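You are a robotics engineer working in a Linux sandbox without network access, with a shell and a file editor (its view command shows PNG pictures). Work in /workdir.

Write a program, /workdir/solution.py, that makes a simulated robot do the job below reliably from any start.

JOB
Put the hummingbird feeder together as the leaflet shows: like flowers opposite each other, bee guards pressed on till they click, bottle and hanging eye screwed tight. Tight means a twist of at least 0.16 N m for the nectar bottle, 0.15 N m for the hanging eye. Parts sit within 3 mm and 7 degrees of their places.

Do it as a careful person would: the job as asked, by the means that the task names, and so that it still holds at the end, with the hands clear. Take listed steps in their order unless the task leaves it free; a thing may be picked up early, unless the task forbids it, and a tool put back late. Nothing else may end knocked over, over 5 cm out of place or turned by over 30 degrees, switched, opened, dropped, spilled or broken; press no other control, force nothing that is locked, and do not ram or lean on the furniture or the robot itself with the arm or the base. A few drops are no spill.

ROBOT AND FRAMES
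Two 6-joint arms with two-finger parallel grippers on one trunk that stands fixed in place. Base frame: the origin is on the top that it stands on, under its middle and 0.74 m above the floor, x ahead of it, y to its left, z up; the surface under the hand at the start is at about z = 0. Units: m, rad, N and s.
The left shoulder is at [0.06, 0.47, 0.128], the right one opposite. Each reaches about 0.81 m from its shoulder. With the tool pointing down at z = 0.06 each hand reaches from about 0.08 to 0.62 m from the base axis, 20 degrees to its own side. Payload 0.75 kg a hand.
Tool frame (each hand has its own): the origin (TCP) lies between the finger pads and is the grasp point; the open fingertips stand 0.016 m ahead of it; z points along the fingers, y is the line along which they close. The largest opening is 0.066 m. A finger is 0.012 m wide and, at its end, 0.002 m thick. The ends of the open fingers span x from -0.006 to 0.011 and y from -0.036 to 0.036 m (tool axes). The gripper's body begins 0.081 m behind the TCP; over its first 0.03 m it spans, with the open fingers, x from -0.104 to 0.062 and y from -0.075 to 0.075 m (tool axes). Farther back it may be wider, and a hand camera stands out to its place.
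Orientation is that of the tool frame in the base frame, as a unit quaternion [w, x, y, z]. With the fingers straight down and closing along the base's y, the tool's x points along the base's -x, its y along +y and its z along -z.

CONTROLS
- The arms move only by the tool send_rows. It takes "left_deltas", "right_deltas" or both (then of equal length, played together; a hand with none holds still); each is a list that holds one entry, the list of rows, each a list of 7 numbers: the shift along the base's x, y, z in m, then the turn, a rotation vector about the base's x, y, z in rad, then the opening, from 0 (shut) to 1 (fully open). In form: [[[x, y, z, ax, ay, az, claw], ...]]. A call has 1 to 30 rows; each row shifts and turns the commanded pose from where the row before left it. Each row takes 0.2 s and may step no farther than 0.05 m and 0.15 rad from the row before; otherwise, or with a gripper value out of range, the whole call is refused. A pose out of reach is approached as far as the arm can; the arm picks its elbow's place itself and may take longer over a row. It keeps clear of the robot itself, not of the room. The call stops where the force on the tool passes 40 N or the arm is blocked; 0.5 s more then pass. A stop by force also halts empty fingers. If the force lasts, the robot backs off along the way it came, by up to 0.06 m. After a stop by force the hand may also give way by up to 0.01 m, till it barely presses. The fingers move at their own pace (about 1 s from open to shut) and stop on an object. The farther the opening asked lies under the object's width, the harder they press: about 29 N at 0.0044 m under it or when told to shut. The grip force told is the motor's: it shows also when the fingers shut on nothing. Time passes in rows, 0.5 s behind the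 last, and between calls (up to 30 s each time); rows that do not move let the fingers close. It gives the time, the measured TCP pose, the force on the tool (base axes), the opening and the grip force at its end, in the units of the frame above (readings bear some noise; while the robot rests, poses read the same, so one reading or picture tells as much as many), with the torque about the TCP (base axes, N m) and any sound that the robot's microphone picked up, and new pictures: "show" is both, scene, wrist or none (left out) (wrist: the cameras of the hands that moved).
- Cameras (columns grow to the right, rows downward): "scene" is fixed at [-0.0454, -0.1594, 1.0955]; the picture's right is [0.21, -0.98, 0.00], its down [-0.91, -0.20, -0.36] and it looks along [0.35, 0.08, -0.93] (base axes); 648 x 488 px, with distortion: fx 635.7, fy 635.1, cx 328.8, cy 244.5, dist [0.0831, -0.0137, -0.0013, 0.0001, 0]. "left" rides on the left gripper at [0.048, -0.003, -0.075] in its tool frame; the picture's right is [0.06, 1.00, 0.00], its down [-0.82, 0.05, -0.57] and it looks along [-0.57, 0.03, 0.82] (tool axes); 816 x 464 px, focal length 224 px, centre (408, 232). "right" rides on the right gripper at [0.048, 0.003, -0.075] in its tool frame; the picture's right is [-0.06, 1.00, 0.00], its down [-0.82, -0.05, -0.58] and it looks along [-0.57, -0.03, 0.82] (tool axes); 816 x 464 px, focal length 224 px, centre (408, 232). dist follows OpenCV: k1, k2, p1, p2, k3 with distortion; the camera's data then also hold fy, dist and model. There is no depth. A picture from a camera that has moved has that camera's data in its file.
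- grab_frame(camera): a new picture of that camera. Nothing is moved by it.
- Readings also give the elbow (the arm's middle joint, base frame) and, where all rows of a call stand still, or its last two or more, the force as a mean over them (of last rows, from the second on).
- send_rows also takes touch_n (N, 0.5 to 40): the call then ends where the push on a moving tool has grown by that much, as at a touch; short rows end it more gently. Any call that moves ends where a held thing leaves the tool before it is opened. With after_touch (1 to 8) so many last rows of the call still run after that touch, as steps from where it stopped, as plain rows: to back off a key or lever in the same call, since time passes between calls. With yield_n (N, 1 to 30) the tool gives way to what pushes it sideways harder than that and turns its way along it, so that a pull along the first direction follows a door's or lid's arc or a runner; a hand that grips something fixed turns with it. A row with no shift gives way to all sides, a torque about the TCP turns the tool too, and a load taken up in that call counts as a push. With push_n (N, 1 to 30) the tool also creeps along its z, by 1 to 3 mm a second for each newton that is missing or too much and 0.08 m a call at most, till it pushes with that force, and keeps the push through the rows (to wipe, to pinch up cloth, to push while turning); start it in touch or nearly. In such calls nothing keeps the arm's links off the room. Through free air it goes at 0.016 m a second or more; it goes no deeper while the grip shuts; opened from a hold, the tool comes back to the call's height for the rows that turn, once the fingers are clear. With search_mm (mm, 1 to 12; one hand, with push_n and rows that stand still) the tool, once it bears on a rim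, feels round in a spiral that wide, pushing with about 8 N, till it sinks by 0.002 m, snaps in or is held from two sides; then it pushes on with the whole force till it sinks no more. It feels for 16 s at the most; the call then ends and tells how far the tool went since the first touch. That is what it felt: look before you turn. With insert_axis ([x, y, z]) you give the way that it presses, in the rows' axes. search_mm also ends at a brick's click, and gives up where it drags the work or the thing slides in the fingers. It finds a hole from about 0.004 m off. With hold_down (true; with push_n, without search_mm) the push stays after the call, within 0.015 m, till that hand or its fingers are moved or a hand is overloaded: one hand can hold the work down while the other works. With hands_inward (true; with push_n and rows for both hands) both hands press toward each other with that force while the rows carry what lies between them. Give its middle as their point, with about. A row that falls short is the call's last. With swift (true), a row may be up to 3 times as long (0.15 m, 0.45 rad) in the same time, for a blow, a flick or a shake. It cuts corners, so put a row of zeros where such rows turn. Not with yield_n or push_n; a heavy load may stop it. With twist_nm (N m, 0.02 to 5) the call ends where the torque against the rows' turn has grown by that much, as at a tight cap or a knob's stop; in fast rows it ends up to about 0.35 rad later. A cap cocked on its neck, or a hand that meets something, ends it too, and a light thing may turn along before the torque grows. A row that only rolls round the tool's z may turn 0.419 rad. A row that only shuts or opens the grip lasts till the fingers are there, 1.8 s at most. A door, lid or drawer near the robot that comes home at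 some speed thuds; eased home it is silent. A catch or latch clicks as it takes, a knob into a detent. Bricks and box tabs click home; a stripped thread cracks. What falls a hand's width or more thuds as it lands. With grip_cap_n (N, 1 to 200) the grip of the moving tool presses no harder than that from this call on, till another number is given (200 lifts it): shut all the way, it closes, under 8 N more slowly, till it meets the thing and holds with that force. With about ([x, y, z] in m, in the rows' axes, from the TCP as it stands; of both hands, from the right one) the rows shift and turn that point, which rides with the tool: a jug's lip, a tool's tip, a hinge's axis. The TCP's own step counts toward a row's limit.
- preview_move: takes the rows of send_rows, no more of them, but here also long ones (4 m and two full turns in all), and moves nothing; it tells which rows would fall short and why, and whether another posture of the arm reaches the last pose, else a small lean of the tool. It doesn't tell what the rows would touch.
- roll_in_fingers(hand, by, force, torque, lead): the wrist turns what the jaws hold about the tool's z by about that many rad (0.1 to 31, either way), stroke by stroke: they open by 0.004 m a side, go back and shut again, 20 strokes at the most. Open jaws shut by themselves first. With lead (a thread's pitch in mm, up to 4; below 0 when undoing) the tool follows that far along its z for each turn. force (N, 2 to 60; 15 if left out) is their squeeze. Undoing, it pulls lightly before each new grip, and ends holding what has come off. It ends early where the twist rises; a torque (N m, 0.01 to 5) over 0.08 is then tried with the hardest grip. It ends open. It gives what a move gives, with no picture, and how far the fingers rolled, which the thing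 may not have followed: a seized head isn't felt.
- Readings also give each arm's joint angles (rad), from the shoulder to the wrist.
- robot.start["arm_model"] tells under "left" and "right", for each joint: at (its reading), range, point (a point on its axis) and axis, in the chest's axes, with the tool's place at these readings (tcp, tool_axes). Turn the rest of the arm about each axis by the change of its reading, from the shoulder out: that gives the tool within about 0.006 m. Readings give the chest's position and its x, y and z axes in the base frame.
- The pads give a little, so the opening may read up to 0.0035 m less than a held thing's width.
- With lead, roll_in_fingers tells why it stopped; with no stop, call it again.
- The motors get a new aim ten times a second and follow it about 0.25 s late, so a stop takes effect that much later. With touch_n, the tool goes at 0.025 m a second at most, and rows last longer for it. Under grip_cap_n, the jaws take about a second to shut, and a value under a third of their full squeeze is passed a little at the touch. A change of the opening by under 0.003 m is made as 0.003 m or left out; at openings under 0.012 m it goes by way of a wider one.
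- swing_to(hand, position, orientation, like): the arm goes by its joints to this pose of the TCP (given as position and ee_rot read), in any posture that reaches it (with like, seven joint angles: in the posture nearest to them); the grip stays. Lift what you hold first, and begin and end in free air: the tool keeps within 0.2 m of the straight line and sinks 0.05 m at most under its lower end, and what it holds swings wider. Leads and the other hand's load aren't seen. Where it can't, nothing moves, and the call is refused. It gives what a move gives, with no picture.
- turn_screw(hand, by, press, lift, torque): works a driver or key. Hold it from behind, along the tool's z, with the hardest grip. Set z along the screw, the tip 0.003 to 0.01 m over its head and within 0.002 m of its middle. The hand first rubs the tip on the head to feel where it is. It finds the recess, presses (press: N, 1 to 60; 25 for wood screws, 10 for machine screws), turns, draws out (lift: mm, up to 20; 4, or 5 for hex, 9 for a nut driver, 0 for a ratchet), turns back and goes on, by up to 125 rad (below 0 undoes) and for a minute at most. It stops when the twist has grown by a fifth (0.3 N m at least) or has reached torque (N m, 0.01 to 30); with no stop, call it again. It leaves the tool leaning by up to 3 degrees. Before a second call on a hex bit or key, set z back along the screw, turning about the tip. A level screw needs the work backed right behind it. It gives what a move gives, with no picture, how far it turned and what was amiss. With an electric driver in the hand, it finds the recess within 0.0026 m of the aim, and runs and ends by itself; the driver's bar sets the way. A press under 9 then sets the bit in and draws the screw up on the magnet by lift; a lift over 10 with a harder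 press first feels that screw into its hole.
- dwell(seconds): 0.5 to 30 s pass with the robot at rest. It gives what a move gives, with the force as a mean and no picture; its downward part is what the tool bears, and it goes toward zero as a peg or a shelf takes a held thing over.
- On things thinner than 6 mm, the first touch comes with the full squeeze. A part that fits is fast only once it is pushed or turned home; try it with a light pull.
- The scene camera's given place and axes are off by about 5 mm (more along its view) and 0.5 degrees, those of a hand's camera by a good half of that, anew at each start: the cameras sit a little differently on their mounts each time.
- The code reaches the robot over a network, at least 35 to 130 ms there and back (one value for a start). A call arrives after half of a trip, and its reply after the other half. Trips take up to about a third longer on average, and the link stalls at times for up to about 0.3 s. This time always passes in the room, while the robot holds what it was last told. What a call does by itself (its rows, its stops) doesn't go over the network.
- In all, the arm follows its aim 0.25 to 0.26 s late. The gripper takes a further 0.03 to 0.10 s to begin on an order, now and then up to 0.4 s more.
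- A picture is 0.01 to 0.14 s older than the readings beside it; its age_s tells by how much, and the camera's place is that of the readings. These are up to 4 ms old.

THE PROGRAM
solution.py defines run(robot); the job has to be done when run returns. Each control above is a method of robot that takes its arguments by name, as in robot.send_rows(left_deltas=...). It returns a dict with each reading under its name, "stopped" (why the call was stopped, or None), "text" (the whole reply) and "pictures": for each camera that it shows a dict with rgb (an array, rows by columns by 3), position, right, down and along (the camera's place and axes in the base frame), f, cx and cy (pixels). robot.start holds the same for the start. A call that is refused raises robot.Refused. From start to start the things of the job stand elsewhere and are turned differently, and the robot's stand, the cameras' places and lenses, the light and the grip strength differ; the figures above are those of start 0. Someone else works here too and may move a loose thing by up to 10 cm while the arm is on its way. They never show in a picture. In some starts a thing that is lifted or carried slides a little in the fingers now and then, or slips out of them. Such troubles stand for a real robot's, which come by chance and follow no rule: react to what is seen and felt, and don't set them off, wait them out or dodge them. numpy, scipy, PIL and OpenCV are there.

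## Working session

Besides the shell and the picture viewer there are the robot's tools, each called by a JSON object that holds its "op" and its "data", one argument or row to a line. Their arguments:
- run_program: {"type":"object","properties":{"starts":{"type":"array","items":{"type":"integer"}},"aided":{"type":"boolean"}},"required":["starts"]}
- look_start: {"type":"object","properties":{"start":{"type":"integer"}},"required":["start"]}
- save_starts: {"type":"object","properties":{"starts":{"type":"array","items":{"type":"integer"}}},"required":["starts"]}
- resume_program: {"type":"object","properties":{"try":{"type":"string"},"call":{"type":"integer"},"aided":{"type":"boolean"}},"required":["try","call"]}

Start 0 reads:
t: 0.0
left_position: [0.3445, 0.0821, 0.223]
left_ee_rot: [-0.003, 0.001, 1.0, 0.006]
left_wrist_force: [0.2, -0.7, 0.4]
left_ft_torque: [0.01, 0.0, 0.03]
left_gripper_width: 0.066
left_grip_force: 0.1
left_joint angles: [0.939, 0.469, 0.0, 0.92, 0.0, 1.766, 0.935]
left_elbow: [0.1721, 0.318, 0.3692]
right_position: [0.3339, -0.2522, 0.2493]
right_ee_rot: [-0.003, -0.001, 1.0, -0.003]
right_wrist_force: [-0.3, 0.1, 0.8]
right_ft_torque: [-0.01, 0.05, 0.02]
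right_gripper_width: 0.066
right_grip_force: 0.0
right_joint angles: [0.672, -0.023, 0.0, 1.527, 0.0, 1.648, 0.67]
right_elbow: [0.1009, -0.4369, 0.429]
chest position: [-0.0001, 0.0002, 0.1277]
chest axes: [[1.0, 0.0004, 0.0], [-0.0004, 1.0, 0.0], [0.0, 0.0, 1.0]]
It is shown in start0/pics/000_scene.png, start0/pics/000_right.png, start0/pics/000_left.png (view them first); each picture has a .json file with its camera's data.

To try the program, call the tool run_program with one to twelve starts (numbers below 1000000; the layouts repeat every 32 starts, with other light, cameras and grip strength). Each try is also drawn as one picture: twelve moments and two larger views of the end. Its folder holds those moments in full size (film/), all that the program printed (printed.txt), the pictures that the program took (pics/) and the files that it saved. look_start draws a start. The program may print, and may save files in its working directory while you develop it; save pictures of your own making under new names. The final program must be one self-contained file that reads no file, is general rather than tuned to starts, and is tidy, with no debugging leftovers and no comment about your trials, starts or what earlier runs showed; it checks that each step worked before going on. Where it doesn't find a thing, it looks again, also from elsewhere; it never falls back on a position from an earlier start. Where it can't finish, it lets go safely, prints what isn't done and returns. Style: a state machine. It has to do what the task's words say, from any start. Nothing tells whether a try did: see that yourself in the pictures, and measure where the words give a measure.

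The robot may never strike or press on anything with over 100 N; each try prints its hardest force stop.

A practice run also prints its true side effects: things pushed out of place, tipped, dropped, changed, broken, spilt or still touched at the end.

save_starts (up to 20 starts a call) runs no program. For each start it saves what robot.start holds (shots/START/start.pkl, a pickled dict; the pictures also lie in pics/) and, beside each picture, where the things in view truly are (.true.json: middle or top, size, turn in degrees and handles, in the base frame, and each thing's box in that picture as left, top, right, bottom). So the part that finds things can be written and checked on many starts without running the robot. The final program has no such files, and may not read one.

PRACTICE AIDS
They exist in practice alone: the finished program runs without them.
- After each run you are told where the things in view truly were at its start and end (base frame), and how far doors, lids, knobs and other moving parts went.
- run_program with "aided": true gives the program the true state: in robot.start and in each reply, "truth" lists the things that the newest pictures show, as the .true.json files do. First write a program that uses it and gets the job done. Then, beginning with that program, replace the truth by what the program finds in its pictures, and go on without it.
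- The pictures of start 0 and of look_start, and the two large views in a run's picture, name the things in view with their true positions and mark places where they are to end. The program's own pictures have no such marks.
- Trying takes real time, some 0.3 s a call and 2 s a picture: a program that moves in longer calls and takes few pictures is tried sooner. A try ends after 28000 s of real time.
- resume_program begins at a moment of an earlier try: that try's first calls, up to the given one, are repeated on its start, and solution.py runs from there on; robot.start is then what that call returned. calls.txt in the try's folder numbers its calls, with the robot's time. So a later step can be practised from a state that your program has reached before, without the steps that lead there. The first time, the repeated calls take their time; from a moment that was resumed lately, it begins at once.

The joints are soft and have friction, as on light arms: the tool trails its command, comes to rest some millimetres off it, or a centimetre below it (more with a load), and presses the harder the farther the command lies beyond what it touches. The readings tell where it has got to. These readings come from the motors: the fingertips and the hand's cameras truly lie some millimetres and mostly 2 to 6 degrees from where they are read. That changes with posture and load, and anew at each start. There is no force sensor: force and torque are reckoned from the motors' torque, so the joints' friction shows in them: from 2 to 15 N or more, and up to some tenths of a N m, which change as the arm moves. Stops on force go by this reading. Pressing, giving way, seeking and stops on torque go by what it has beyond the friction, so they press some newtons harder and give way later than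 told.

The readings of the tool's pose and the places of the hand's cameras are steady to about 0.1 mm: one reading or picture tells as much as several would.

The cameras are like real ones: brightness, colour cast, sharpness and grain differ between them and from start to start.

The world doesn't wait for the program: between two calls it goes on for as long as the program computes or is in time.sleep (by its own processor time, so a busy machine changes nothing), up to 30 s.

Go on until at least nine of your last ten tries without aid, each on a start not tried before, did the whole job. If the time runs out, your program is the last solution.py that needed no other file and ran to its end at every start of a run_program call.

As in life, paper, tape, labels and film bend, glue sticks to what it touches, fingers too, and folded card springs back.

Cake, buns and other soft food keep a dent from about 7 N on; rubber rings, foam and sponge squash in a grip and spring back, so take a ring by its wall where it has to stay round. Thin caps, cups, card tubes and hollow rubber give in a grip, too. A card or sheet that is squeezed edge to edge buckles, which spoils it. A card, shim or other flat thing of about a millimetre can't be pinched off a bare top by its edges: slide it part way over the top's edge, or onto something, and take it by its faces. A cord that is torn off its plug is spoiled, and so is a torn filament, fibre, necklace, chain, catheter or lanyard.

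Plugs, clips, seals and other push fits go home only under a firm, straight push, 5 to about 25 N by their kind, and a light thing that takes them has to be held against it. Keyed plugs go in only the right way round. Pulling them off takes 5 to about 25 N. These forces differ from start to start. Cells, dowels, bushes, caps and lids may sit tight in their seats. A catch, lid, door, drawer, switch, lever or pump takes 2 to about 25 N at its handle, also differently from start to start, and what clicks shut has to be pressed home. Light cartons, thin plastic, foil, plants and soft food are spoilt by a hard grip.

```bash
cd /workdir; ls -laR . | head -50; for f in start0/pics/*.json; do echo $f; cat $f; echo; done; nproc; free -g; python3 -V
```

```text
.:
total 16
drwxr-xr-x  4 agent agent 4096 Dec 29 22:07 .
drwxr-xr-x 22 root  root  4096 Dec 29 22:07 ..
drwxr-xr-x  2 agent agent 4096 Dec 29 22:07 pics
drwxr-xr-x  3 agent agent 4096 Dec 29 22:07 start0

./pics:
total 8
drwxr-xr-x 2 agent agent 4096 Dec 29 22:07 .
drwxr-xr-x 4 agent agent 4096 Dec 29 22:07 ..

./start0:
total 12
drwxr-xr-x 3 agent agent 4096 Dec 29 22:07 .
drwxr-xr-x 4 agent agent 4096 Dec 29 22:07 ..
drwxr-xr-x 2 agent agent 4096 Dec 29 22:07 pics

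./start0/pics:
total 1472
drwxr-xr-x 2 agent agent   4096 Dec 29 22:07 .
drwxr-xr-x 3 agent agent   4096 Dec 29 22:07 ..
-rw-r--r-- 1 agent agent    197 Jan  1  1970 000_left.json
-rw-r--r-- 1 agent agent 582713 Jan  1  1970 000_left.png
-rw-r--r-- 1 agent agent    201 Jan  1  1970 000_right.json
-rw-r--r-- 1 agent agent 439277 Jan  1  1970 000_right.png
-rw-r--r-- 1 agent agent    277 Jan  1  1970 000_scene.json
-rw-r--r-- 1 agent agent 457152 Jan  1  1970 000_scene.png
start0/pics/000_left.json
{"position": [0.2977, 0.0787, 0.2987], "right": [-0.0592, 0.9981, 0.0123], "down": [0.8212, 0.0417, 0.5692], "along": [0.5676, 0.0437, -0.8221], "f": 223.7, "cx": 408.0, "cy": 232.0, "age_s": 0.03}
start0/pics/000_right.json
{"position": [0.2865, -0.2492, 0.3258], "right": [0.0578, 0.9983, -0.0063], "down": [0.8207, -0.0439, 0.5697], "along": [0.5685, -0.0381, -0.8218], "f": 223.7, "cx": 408.0, "cy": 232.0, "age_s": 0.045}
start0/pics/000_scene.json
{"position": [-0.0454, -0.1594, 1.0955], "right": [0.2109, -0.9775, 0.0], "down": [-0.912, -0.1968, -0.3598], "along": [0.3517, 0.0759, -0.933], "f": 635.7, "cx": 328.8, "cy": 244.5, "fy": 635.1, "dist": [0.0831, -0.0137, -0.0013, 0.0001, 0], "model": "radial", "age_s": 0.045}
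2
               total        used        free      shared  buff/cache   available
Mem:               3           0           3           0           0           3
Swap:              0           0           0
Python 3.13.15
```

View /workdir/start0/pics/000_scene.png

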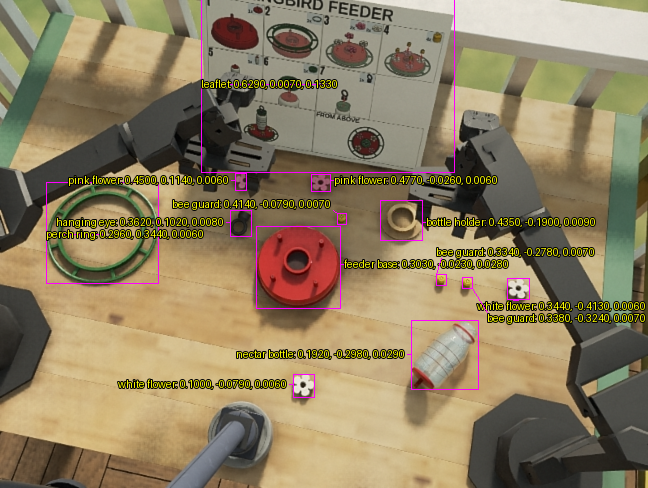

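View /workdir/start0/pics/000_right.png

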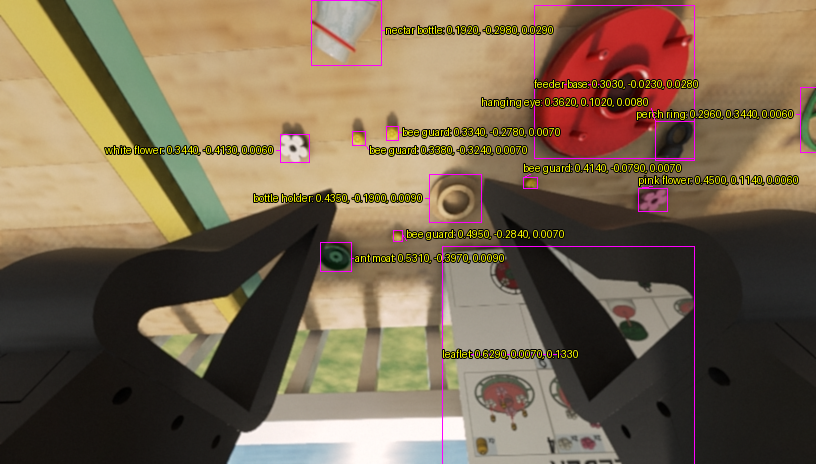

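View /workdir/start0/pics/000_left.png

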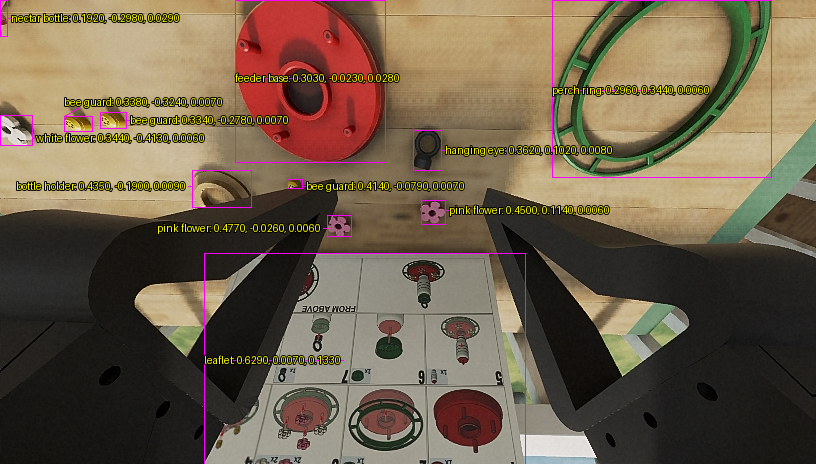

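{"op": "save_starts", "data": {
  "starts": [0,1,2,3,4,5,6,7,8,9,10,11,12,13,14,15,16,17,18,19]
}}

```text
shots/0: start.pkl, pics/000_scene.true.json, pics/000_right.true.json, pics/000_left.true.json
shots/1: start.pkl, pics/000_scene.true.json, pics/000_right.true.json, pics/000_left.true.json
shots/2: start.pkl, pics/000_scene.true.json, pics/000_right.true.json, pics/000_left.true.json
shots/3: start.pkl, pics/000_scene.true.json, pics/000_right.true.json, pics/000_left.true.json
shots/4: start.pkl, pics/000_scene.true.json, pics/000_right.true.json, pics/000_left.true.json
shots/5: start.pkl, pics/000_scene.true.json, pics/000_right.true.json, pics/000_left.true.json
shots/6: start.pkl, pics/000_scene.true.json, pics/000_right.true.json, pics/000_left.true.json
shots/7: start.pkl, pics/000_scene.true.json, pics/000_right.true.json, pics/000_left.true.json
shots/8: start.pkl, pics/000_scene.true.json, pics/000_right.true.json, pics/000_left.true.json
shots/9: start.pkl, pics/000_scene.true.json, pics/000_right.true.json, pics/000_left.true.json
shots/10: start.pkl, pics/000_scene.true.json, pics/000_right.true.json, pics/000_left.true.json
shots/11: start.pkl, pics/000_scene.true.json, pics/000_right.true.json, pics/000_left.true.json
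shots/12: start.pkl, pics/000_scene.true.json, pics/000_right.true.json, pics/000_left.true.json
shots/13: start.pkl, pics/000_scene.true.json, pics/000_right.true.json, pics/000_left.true.json
shots/14: start.pkl, pics/000_scene.true.json, pics/000_right.true.json, pics/000_left.true.json
shots/15: start.pkl, pics/000_scene.true.json, pics/000_right.true.json, pics/000_left.true.json
shots/16: start.pkl, pics/000_scene.true.json, pics/000_right.true.json, pics/000_left.true.json
shots/17: start.pkl, pics/000_scene.true.json, pics/000_right.true.json, pics/000_left.true.json
shots/18: start.pkl, pics/000_scene.true.json, pics/000_right.true.json, pics/000_left.true.json
shots/19: start.pkl, pics/000_scene.true.json, pics/000_right.true.json, pics/000_left.true.json
```

{"op": "look_start", "data": {
  "start": 1
}}

```text
t: 0.0
left_position: [0.3519, 0.0436, 0.2208]
left_ee_rot: [-0.004, 0.0, 1.0, 0.006]
left_wrist_force: [-0.3, 0.4, -1.0]
left_ft_torque: [0.03, 0.05, -0.02]
left_gripper_width: 0.0661
left_grip_force: 0.1
left_joint angles: [0.97, 0.688, 0.0, 0.548, 0.0, 1.92, 0.969]
left_elbow: [0.1931, 0.2751, 0.322]
right_position: [0.3237, -0.2642, 0.2835]
right_ee_rot: [-0.004, -0.002, 1.0, -0.002]
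right_wrist_force: [0.9, -0.1, -0.1]
right_ft_torque: [0.01, 0.04, -0.06]
right_gripper_width: 0.0661
right_grip_force: 0.0
right_joint angles: [0.661, -0.063, 0.0, 1.459, 0.002, 1.754, 0.658]
right_elbow: [0.0919, -0.445, 0.431]
chest position: [0.0, -0.0, 0.128]
chest axes: [[1.0, 0.0004, 0.0], [-0.0004, 1.0, 0.0], [0.0, 0.0, 1.0]]
pictures: runs/002_start1/pics/000_scene.png, runs/002_start1/pics/000_right.png, runs/002_start1/pics/000_left.png
```

{"op": "save_starts", "data": {
  "starts": [20,21,22,23,24,25,26,27,28,29,30,31]
}}

```text
shots/20: start.pkl, pics/000_scene.true.json, pics/000_right.true.json, pics/000_left.true.json
shots/21: start.pkl, pics/000_scene.true.json, pics/000_right.true.json, pics/000_left.true.json
shots/22: start.pkl, pics/000_scene.true.json, pics/000_right.true.json, pics/000_left.true.json
shots/23: start.pkl, pics/000_scene.true.json, pics/000_right.true.json, pics/000_left.true.json
shots/24: start.pkl, pics/000_scene.true.json, pics/000_right.true.json, pics/000_left.true.json
shots/25: start.pkl, pics/000_scene.true.json, pics/000_right.true.json, pics/000_left.true.json
shots/26: start.pkl, pics/000_scene.true.json, pics/000_right.true.json, pics/000_left.true.json
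shots/27: start.pkl, pics/000_scene.true.json, pics/000_right.true.json, pics/000_left.true.json
shots/28: start.pkl, pics/000_scene.true.json, pics/000_right.true.json, pics/000_left.true.json
shots/29: start.pkl, pics/000_scene.true.json, pics/000_right.true.json, pics/000_left.true.json
shots/30: start.pkl, pics/000_scene.true.json, pics/000_right.true.json, pics/000_left.true.json
shots/31: start.pkl, pics/000_scene.true.json, pics/000_right.true.json, pics/000_left.true.json
```

```bash
cd /workdir; ls -R shots/0; cat shots/0/pics/000_scene.true.json; echo; python3 -c "
import pickle
d=pickle.load(open('shots/0/start.pkl','rb'))
for k,v in d.items():
    if k=='pictures':
        for c,p in v.items(): print(c,{a:(b if a!='rgb' else b.shape) for a,b in p.items()})
    else: print(k,repr(v))
"; pip list 2>/dev/null
```

```text
shots/0:
pics
start.pkl

shots/0/pics:
000_left.json
000_left.png
000_left.true.json
000_right.json
000_right.png
000_right.true.json
000_scene.json
000_scene.png
000_scene.true.json
{"time_s": 0.0, "things": [{"name": "feeder base", "centre": [0.303, -0.023, 0.028], "size": [0.152, 0.152, 0.055], "yaw": 95.0, "tilt": 0, "foot_top_z": [0.0, 0.055], "box": [256, 226, 340, 308]}, {"name": "perch ring", "centre": [0.296, 0.344, 0.006], "size": [0.2, 0.2, 0.012], "yaw": -104.0, "tilt": 0, "foot_top_z": [0.0, 0.012], "box": [46, 182, 158, 283]}, {"name": "white flower", "centre": [0.1, -0.079, 0.006], "size": [0.035, 0.036, 0.012], "yaw": -7.0, "tilt": 0, "foot_top_z": [0.0, 0.012], "box": [293, 374, 314, 397]}, {"name": "pink flower", "centre": [0.45, 0.114, 0.006], "size": [0.035, 0.036, 0.012], "yaw": -123.0, "tilt": 0, "foot_top_z": [0.0, 0.012], "box": [235, 173, 246, 190]}, {"name": "white flower", "centre": [0.344, -0.413, 0.006], "size": [0.035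, 0.036, 0.012], "yaw": 137.0, "tilt": 0, "foot_top_z": [0.0, 0.012], "box": [507, 278, 529, 299]}, {"name": "pink flower", "centre": [0.477, -0.026, 0.006], "size": [0.035, 0.036, 0.012], "yaw": 4.0, "tilt": 0, "foot_top_z": [0.0, 0.012], "box": [311, 174, 330, 191]}, {"name": "ant moat", "centre": [0.531, -0.397, 0.009], "size": [0.056, 0.056, 0.017], "yaw": -66.0, "tilt": 0, "foot_top_z": [0.0, 0.017]}, {"name": "bee guard", "centre": [0.414, -0.079, 0.007], "size": [0.016, 0.016, 0.014], "yaw": 69.0, "tilt": 0, "foot_top_z": [0.0, 0.015], "box": [337, 213, 346, 224]}, {"name": "bee guard", "centre": [0.495, -0.284, 0.007], "size": [0.016, 0.016, 0.014], "yaw": 37.0, "tilt": 0, "foot_top_z": [0.0, 0.015]}, {"name": "bee guard", "centre": [0.334, -0.278, 0.007], "size": [0.016, 0.016, 0.014], "yaw": 136.0, "tilt": 0, "foot_top_z": [0.0, 0.015], "box": [436, 274, 446, 285]}, {"name": "bee guard", "centre": [0.338, -0.324, 0.007], "size": [0.016, 0.016, 0.014], "yaw": -41.0, "tilt": 0, "foot_top_z": [0.0, 0.015], "box": [462, 277, 472, 288]}, {"name": "nectar bottle", "centre": [0.192, -0.298, 0.029], "size": [0.058, 0.058, 0.141], "yaw": 150.0, "tilt": 91, "foot_top_z": [-0.001, 0.059], "box": [411, 320, 478, 389]}, {"name": "hanging eye", "centre": [0.362, 0.102, 0.008], "size": [0.036, 0.023, 0.048], "yaw": -105.0, "tilt": 104, "foot_top_z": [-0.009, 0.025], "box": [230, 210, 251, 236]}, {"name": "bottle holder", "centre": [0.435, -0.19, 0.009], "size": [0.08, 0.08, 0.017], "yaw": -90.0, "tilt": 0, "foot_top_z": [0.0, 0.017], "box": [380, 200, 422, 240]}, {"name": "leaflet", "centre": [0.629, 0.007, 0.133], "size": [0.42, 0.193, 0.265], "yaw": -89.0, "tilt": 0, "foot_top_z": [0.0, 0.265], "box": [201, -3, 454, 172]}]}
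stopped None
text 't: 0.0\nleft_position: [0.3445, 0.0821, 0.223]\nleft_ee_rot: [-0.003, 0.001, 1.0, 0.006]\nleft_wrist_force: [0.2, -0.7, 0.4]\nleft_ft_torque: [0.01, 0.0, 0.03]\nleft_gripper_width: 0.066\nleft_grip_force: 0.1\nleft_joint angles: [0.939, 0.469, 0.0, 0.92, 0.0, 1.766, 0.935]\nleft_elbow: [0.1721, 0.318, 0.3692]\nright_position: [0.3339, -0.2522, 0.2493]\nright_ee_rot: [-0.003, -0.001, 1.0, -0.003]\nright_wrist_force: [-0.3, 0.1, 0.8]\nright_ft_torque: [-0.01, 0.05, 0.02]\nright_gripper_width: 0.066\nright_grip_force: 0.0\nright_joint angles: [0.672, -0.023, 0.0, 1.527, 0.0, 1.648, 0.67]\nright_elbow: [0.1009, -0.4369, 0.429]\nchest position: [-0.0001, 0.0002, 0.1277]\nchest axes: [[1.0, 0.0004, 0.0], [-0.0004, 1.0, 0.0], [0.0, 0.0, 1.0]]'
t 0.0
left_position [0.3445, 0.0821, 0.223]
left_ee_rot [-0.003, 0.001, 1.0, 0.006]
left_wrist_force [0.2, -0.7, 0.4]
left_ft_torque [0.01, 0.0, 0.03]
left_gripper_width 0.066
left_grip_force 0.1
left_joint angles [0.939, 0.469, 0.0, 0.92, 0.0, 1.766, 0.935]
left_elbow [0.1721, 0.318, 0.3692]
right_position [0.3339, -0.2522, 0.2493]
right_ee_rot [-0.003, -0.001, 1.0, -0.003]
right_wrist_force [-0.3, 0.1, 0.8]
right_ft_torque [-0.01, 0.05, 0.02]
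right_gripper_width 0.066
right_grip_force 0.0
right_joint angles [0.672, -0.023, 0.0, 1.527, 0.0, 1.648, 0.67]
right_elbow [0.1009, -0.4369, 0.429]
chest position [-0.0001, 0.0002, 0.1277]
chest axes [[1.0, 0.0004, 0.0], [-0.0004, 1.0, 0.0], [0.0, 0.0, 1.0]]
scene {'position': array([-0.0454, -0.1594,  1.0955]), 'right': array([ 0.2109, -0.9775,  0.    ]), 'down': array([-0.912 , -0.1968, -0.3598]), 'along': array([ 0.3517,  0.0759, -0.933 ]), 'f': 635.7, 'cx': 328.8, 'cy': 244.5, 'fy': 635.1, 'dist': array([ 0.0831, -0.0137, -0.0013,  0.0001,  0.    ]), 'model': 'radial', 'age_s': 0.045, 'rgb': (488, 648, 3)}
right {'position': array([ 0.2865, -0.2492,  0.3258]), 'right': array([ 0.0578,  0.9983, -0.0063]), 'down': array([ 0.8207, -0.0439,  0.5697]), 'along': array([ 0.5685, -0.0381, -0.8218]), 'f': 223.7, 'cx': 408.0, 'cy': 232.0, 'age_s': 0.045, 'rgb': (464, 816, 3)}
left {'position': array([0.2977, 0.0787, 0.2987]), 'right': array([-0.0592,  0.9981,  0.0123]), 'down': array([0.8212, 0.0417, 0.5692]), 'along': array([ 0.5676,  0.0437, -0.8221]), 'f': 223.7, 'cx': 408.0, 'cy': 232.0, 'age_s': 0.03, 'rgb': (464, 816, 3)}
arm_model {'left': {'at': [0.93829, 0.46967, 0.0, 0.91979, 0.00017, 1.76627, 0.93567], 'range': [[-3.05433, 3.05433], [-1.81514, 1.22173], [0.0, 0.0], [0.03491, 3.10669], [-3.05433, 3.05433], [-1.8326, 2.19911], [-3.05433, 3.05433]], 'point': [[0.06, 0.47, -0.048], [0.06, 0.47, 0.0], [0.06, 0.47, 0.0], [0.1717, 0.3177, 0.2406], [0.288, 0.159, 0.2766], [0.3461, 0.0797, 0.2947], [0.3452, 0.0809, 0.1899]], 'axis': [[0.0, 0.0, -1.0], [0.8065, 0.5912, 0.0], [0.0, 0.0, 0.0], [0.8065, 0.5912, 0.0], [-0.5815, 0.7933, -0.1803], [0.8065, 0.5912, -0.0002], [0.0085, -0.0114, 0.9999]], 'slides': [False, False, False, False, False, False, False], 'tcp': [0.3445, 0.0819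, 0.095], 'tool_axes': [[-1.0, 0.0017, 0.0077], [0.0018, 0.9999, 0.0114], [-0.0077, 0.0114, -0.9999]]}, 'right': {'at': [0.67213, -0.02339, 0.0, 1.52786, -0.00035, 1.64724, 0.67056], 'range': [[-3.05433, 3.05433], [-1.81514, 1.22173], [0.0, 0.0], [0.03491, 3.10669], [-3.05433, 3.05433], [-1.8326, 2.19911], [-3.05433, 3.05433]], 'point': [[0.06, -0.47, -0.048], [0.06, -0.47, 0.0], [0.06, -0.47, 0.0], [0.1011, -0.4373, 0.3013], [0.2572, -0.313, 0.3146], [0.3353, -0.2509, 0.3213], [0.3345, -0.2516, 0.2165]], 'axis': [[0.0, 0.0, 1.0], [-0.6227, 0.7825, 0.0], [0.0, 0.0, 0.0], [-0.6227, 0.7825, 0.0], [0.7807, 0.6213, 0.0664], [-0.6227, 0.7825, -0.0004], [-0.0076, -0.0065, -1.0]], 'slides': [False, False, False, False, False, False, False], 'tcp': [0.3339, -0.2522, 0.1215], 'tool_axes': [[-1.0, -0.0008, 0.0068], [-0.0009, 1.0, -0.0065], [-0.0068, -0.0065, -1.0]]}}
```

View /workdir/runs/002_start1/pics/000_scene.png

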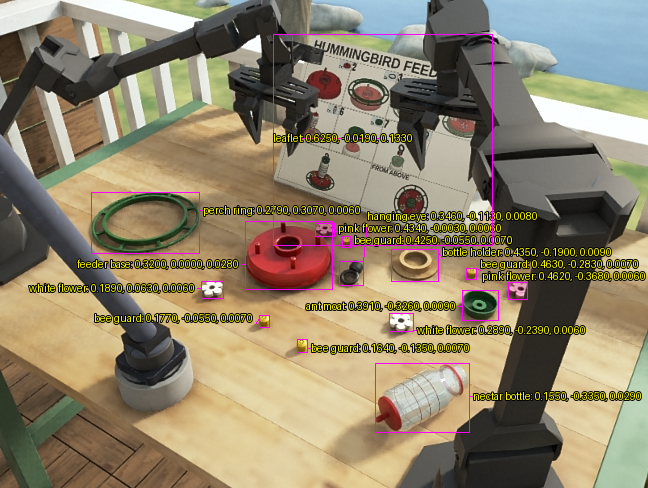

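```bash
cd /workdir; mkdir -p tmp; cat > tmp/sheet.py <<'E'
import pickle, json, numpy as np, cv2
for g in range(4):
    ims=[]
    for s in range(g*8,g*8+8):
        d=pickle.load(open(f'shots/{s}/start.pkl','rb'))
        p=d['pictures']['scene']
        im=p['rgb'][:,:,::-1].copy()
        print(s,im.shape,p['position'],p['along'],p['f'],p.get('dist'),p.get('model'),d['pictures']['left']['f'],d['pictures']['left']['rgb'].shape, d['pictures']['left'].get('dist'))
        im=cv2.resize(im,(648,488))
        cv2.putText(im,str(s),(5,30),0,1,(0,0,255),2)
        ims.append(im)
    ims.append(np.zeros_like(im))
    cv2.imwrite(f'tmp/sheet{g}.png',np.vstack([np.hstack(ims[i*3:i*3+3]) for i in range(3)]))
E
python3 tmp/sheet.py; python3 -c "import numpy, scipy, cv2, PIL; print(numpy.__version__, scipy.__version__, cv2.__version__, PIL.__version__)"; python3 -c "import torch" ; python3 -c "import sklearn"; python3 -c "import mujoco"; python3 -c "import matplotlib"; which gcc g++ cc
```

```text
0 (488, 648, 3) [-0.0454 -0.1594  1.0955] [ 0.3517  0.0759 -0.933 ] 635.7 [ 0.0831 -0.0137 -0.0013  0.0001  0.    ] radial 223.7 (464, 816, 3) None
1 (488, 648, 3) [-0.3788 -0.5373  0.7039] [ 0.669   0.4268 -0.6085] 634.9 [ 0.0831 -0.0137 -0.0013  0.0001  0.    ] radial 223.7 (464, 816, 3) None
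2 (488, 648, 3) [-0.2672  0.4885  0.9035] [ 0.4155 -0.4947 -0.7633] 572.7 [ 0.0831 -0.0137 -0.0013  0.0001  0.    ] radial 223.7 (464, 816, 3) None
3 (488, 648, 3) [-0.232   0.6133  0.7633] [ 0.4877 -0.5619 -0.6682] 471.3 [ 0.0831 -0.0137 -0.0013  0.0001  0.    ] radial 223.7 (464, 816, 3) None
4 (488, 648, 3) [-0.1052 -0.814   0.4959] [ 0.4399  0.7732 -0.4568] 562.1 [ 0.0831 -0.0137 -0.0013  0.0001  0.    ] radial 223.7 (464, 816, 3) None
5 (488, 648, 3) [-0.1037 -0.0011  1.0882] [ 0.4097 -0.0979 -0.907 ] 645.1 [ 0.0831 -0.0137 -0.0013  0.0001  0.    ] radial 223.7 (464, 816, 3) None
6 (488, 648, 3) [ 0.0827 -0.9089  0.5634] [ 0.1818  0.8123 -0.5542] 605.0 [ 0.0831 -0.0137 -0.0013  0.0001  0.    ] radial 223.7 (464, 816, 3) None
7 (488, 648, 3) [ 0.0163 -0.97    0.4835] [ 0.2577  0.8589 -0.4426] 624.0 [ 0.0831 -0.0137 -0.0013  0.0001  0.    ] radial 223.7 (464, 816, 3) None
8 (488, 648, 3) [-0.0233  0.5706  0.8848] [ 0.2892 -0.6146 -0.7339] 593.2 [ 0.0831 -0.0137 -0.0013  0.0001  0.    ] radial 223.7 (464, 816, 3) None
9 (488, 648, 3) [-0.173   0.6308  1.2503] [ 0.3497 -0.4855 -0.8012] 645.1 [ 0.0831 -0.0137 -0.0013  0.0001  0.    ] radial 223.7 (464, 816, 3) None
10 (488, 648, 3) [ 0.0625 -0.0117  1.0701] [ 0.2835  0.0344 -0.9584] 645.1 [ 0.0831 -0.0137 -0.0013  0.0001  0.    ] radial 223.7 (464, 816, 3) None
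11 (488, 648, 3) [-0.3043  0.5639  0.6517] [ 0.4932 -0.6411 -0.588 ] 622.0 [ 0.0831 -0.0137 -0.0013  0.0001  0.    ] radial 223.7 (464, 816, 3) None
12 (488, 648, 3) [-0.093   0.6316  0.9053] [ 0.2839 -0.5649 -0.7748] 496.7 [ 0.0831 -0.0137 -0.0013  0.0001  0.    ] radial 223.7 (464, 816, 3) None
13 (488, 648, 3) [-0.1039 -0.1368  1.0895] [ 0.3321  0.0516 -0.9418] 645.1 [ 0.0831 -0.0137 -0.0013  0.0001  0.    ] radial 223.7 (464, 816, 3) None
14 (488, 648, 3) [-0.0635 -0.0861  1.1406] [ 0.2347  0.0479 -0.9709] 508.4 [ 0.0831 -0.0137 -0.0013  0.0001  0.    ] radial 223.7 (464, 816, 3) None
15 (488, 648, 3) [-0.02    0.0412  1.1415] [ 0.2845 -0.0738 -0.9558] 645.1 [ 0.0831 -0.0137 -0.0013  0.0001  0.    ] radial 223.7 (464, 816, 3) None
16 (488, 648, 3) [0.0542 0.8937 0.5166] [ 0.2436 -0.8677 -0.4332] 636.4 [ 0.0831 -0.0137 -0.0013  0.0001  0.    ] radial 223.7 (464, 816, 3) None
17 (488, 648, 3) [-0.1865  0.1301  1.121 ] [ 0.3518 -0.2016 -0.9141] 645.1 [ 0.0831 -0.0137 -0.0013  0.0001  0.    ] radial 223.7 (464, 816, 3) None
18 (488, 648, 3) [-0.3541 -0.6089  0.6754] [ 0.5874  0.5954 -0.5482] 645.1 [ 0.0831 -0.0137 -0.0013  0.0001  0.    ] radial 223.7 (464, 816, 3) None
19 (488, 648, 3) [-0.2285  0.6203  0.7076] [ 0.4613 -0.6345 -0.6201] 645.1 [ 0.0831 -0.0137 -0.0013  0.0001  0.    ] radial 223.7 (464, 816, 3) None
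20 (488, 648, 3) [ 0.0089 -0.5123  1.005 ] [ 0.2526  0.4078 -0.8774] 569.8 [ 0.0831 -0.0137 -0.0013  0.0001  0.    ] radial 223.7 (464, 816, 3) None
21 (488, 648, 3) [ 0.0118 -0.9042  0.5407] [ 0.2951  0.7897 -0.5378] 619.3 [ 0.0831 -0.0137 -0.0013  0.0001  0.    ] radial 223.7 (464, 816, 3) None
22 (488, 648, 3) [-0.0437 -0.2149  1.0634] [ 0.3804  0.0915 -0.9203] 626.7 [ 0.0831 -0.0137 -0.0013  0.0001  0.    ] radial 223.7 (464, 816, 3) None
23 (488, 648, 3) [ 0.0027 -0.2378  1.1044] [ 0.2635  0.1575 -0.9517] 594.2 [ 0.0831 -0.0137 -0.0013  0.0001  0.    ] radial 223.7 (464, 816, 3) None
24 (488, 648, 3) [-0.333  -0.6619  0.4399] [ 0.6746  0.6489 -0.3521] 580.0 [ 0.0831 -0.0137 -0.0013  0.0001  0.    ] radial 223.7 (464, 816, 3) None
25 (488, 648, 3) [-0.1785  0.5039  0.9736] [ 0.3666 -0.5106 -0.7777] 645.1 [ 0.0831 -0.0137 -0.0013  0.0001  0.    ] radial 223.7 (464, 816, 3) None
26 (488, 648, 3) [-0.1198  0.6409  1.2558] [ 0.2958 -0.4635 -0.8353] 618.0 [ 0.0831 -0.0137 -0.0013  0.0001  0.    ] radial 223.7 (464, 816, 3) None
27 (488, 648, 3) [ 0.0594 -0.5099  0.9343] [ 0.208   0.4546 -0.8661] 572.8 [ 0.0831 -0.0137 -0.0013  0.0001  0.    ] radial 223.7 (464, 816, 3) None
28 (488, 648, 3) [-0.6239  0.9456  0.8816] [ 0.5727 -0.6497 -0.5   ] 645.1 [ 0.0831 -0.0137 -0.0013  0.0001  0.    ] radial 223.7 (464, 816, 3) None
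29 (488, 648, 3) [ 0.031  -0.889   0.4675] [ 0.1837  0.8749 -0.4481] 566.6 [ 0.0831 -0.0137 -0.0013  0.0001  0.    ] radial 223.7 (464, 816, 3) None
30 (488, 648, 3) [ 0.0392 -0.1755  1.0897] [ 0.2255  0.1503 -0.9626] 599.8 [ 0.0831 -0.0137 -0.0013  0.0001  0.    ] radial 223.7 (464, 816, 3) None
31 (488, 648, 3) [ 0.0423 -0.8957  0.4201] [ 0.2981  0.8913 -0.3417] 617.4 [ 0.0831 -0.0137 -0.0013  0.0001  0.    ] radial 223.7 (464, 816, 3) None
2.3.5 1.16.1 4.12.0 12.3.0Traceback (most recent call last):
  File "<string>", line 1, in <module>
    import torch
ModuleNotFoundError: No module named 'torch'
Traceback (most recent call last):
  File "<string>", line 1, in <module>
    import sklearn
ModuleNotFoundError: No module named 'sklearn'
Traceback (most recent call last):
  File "<string>", line 1, in <module>
    import matplotlib
ModuleNotFoundError: No module named 'matplotlib'
which: no gcc in (/usr/local/sbin:/usr/local/bin:/usr/sbin:/usr/bin:/sbin:/bin)
which: no g++ in (/usr/local/sbin:/usr/local/bin:/usr/sbin:/usr/bin:/sbin:/bin)
which: no cc in (/usr/local/sbin:/usr/local/bin:/usr/sbin:/usr/bin:/sbin:/bin)
```

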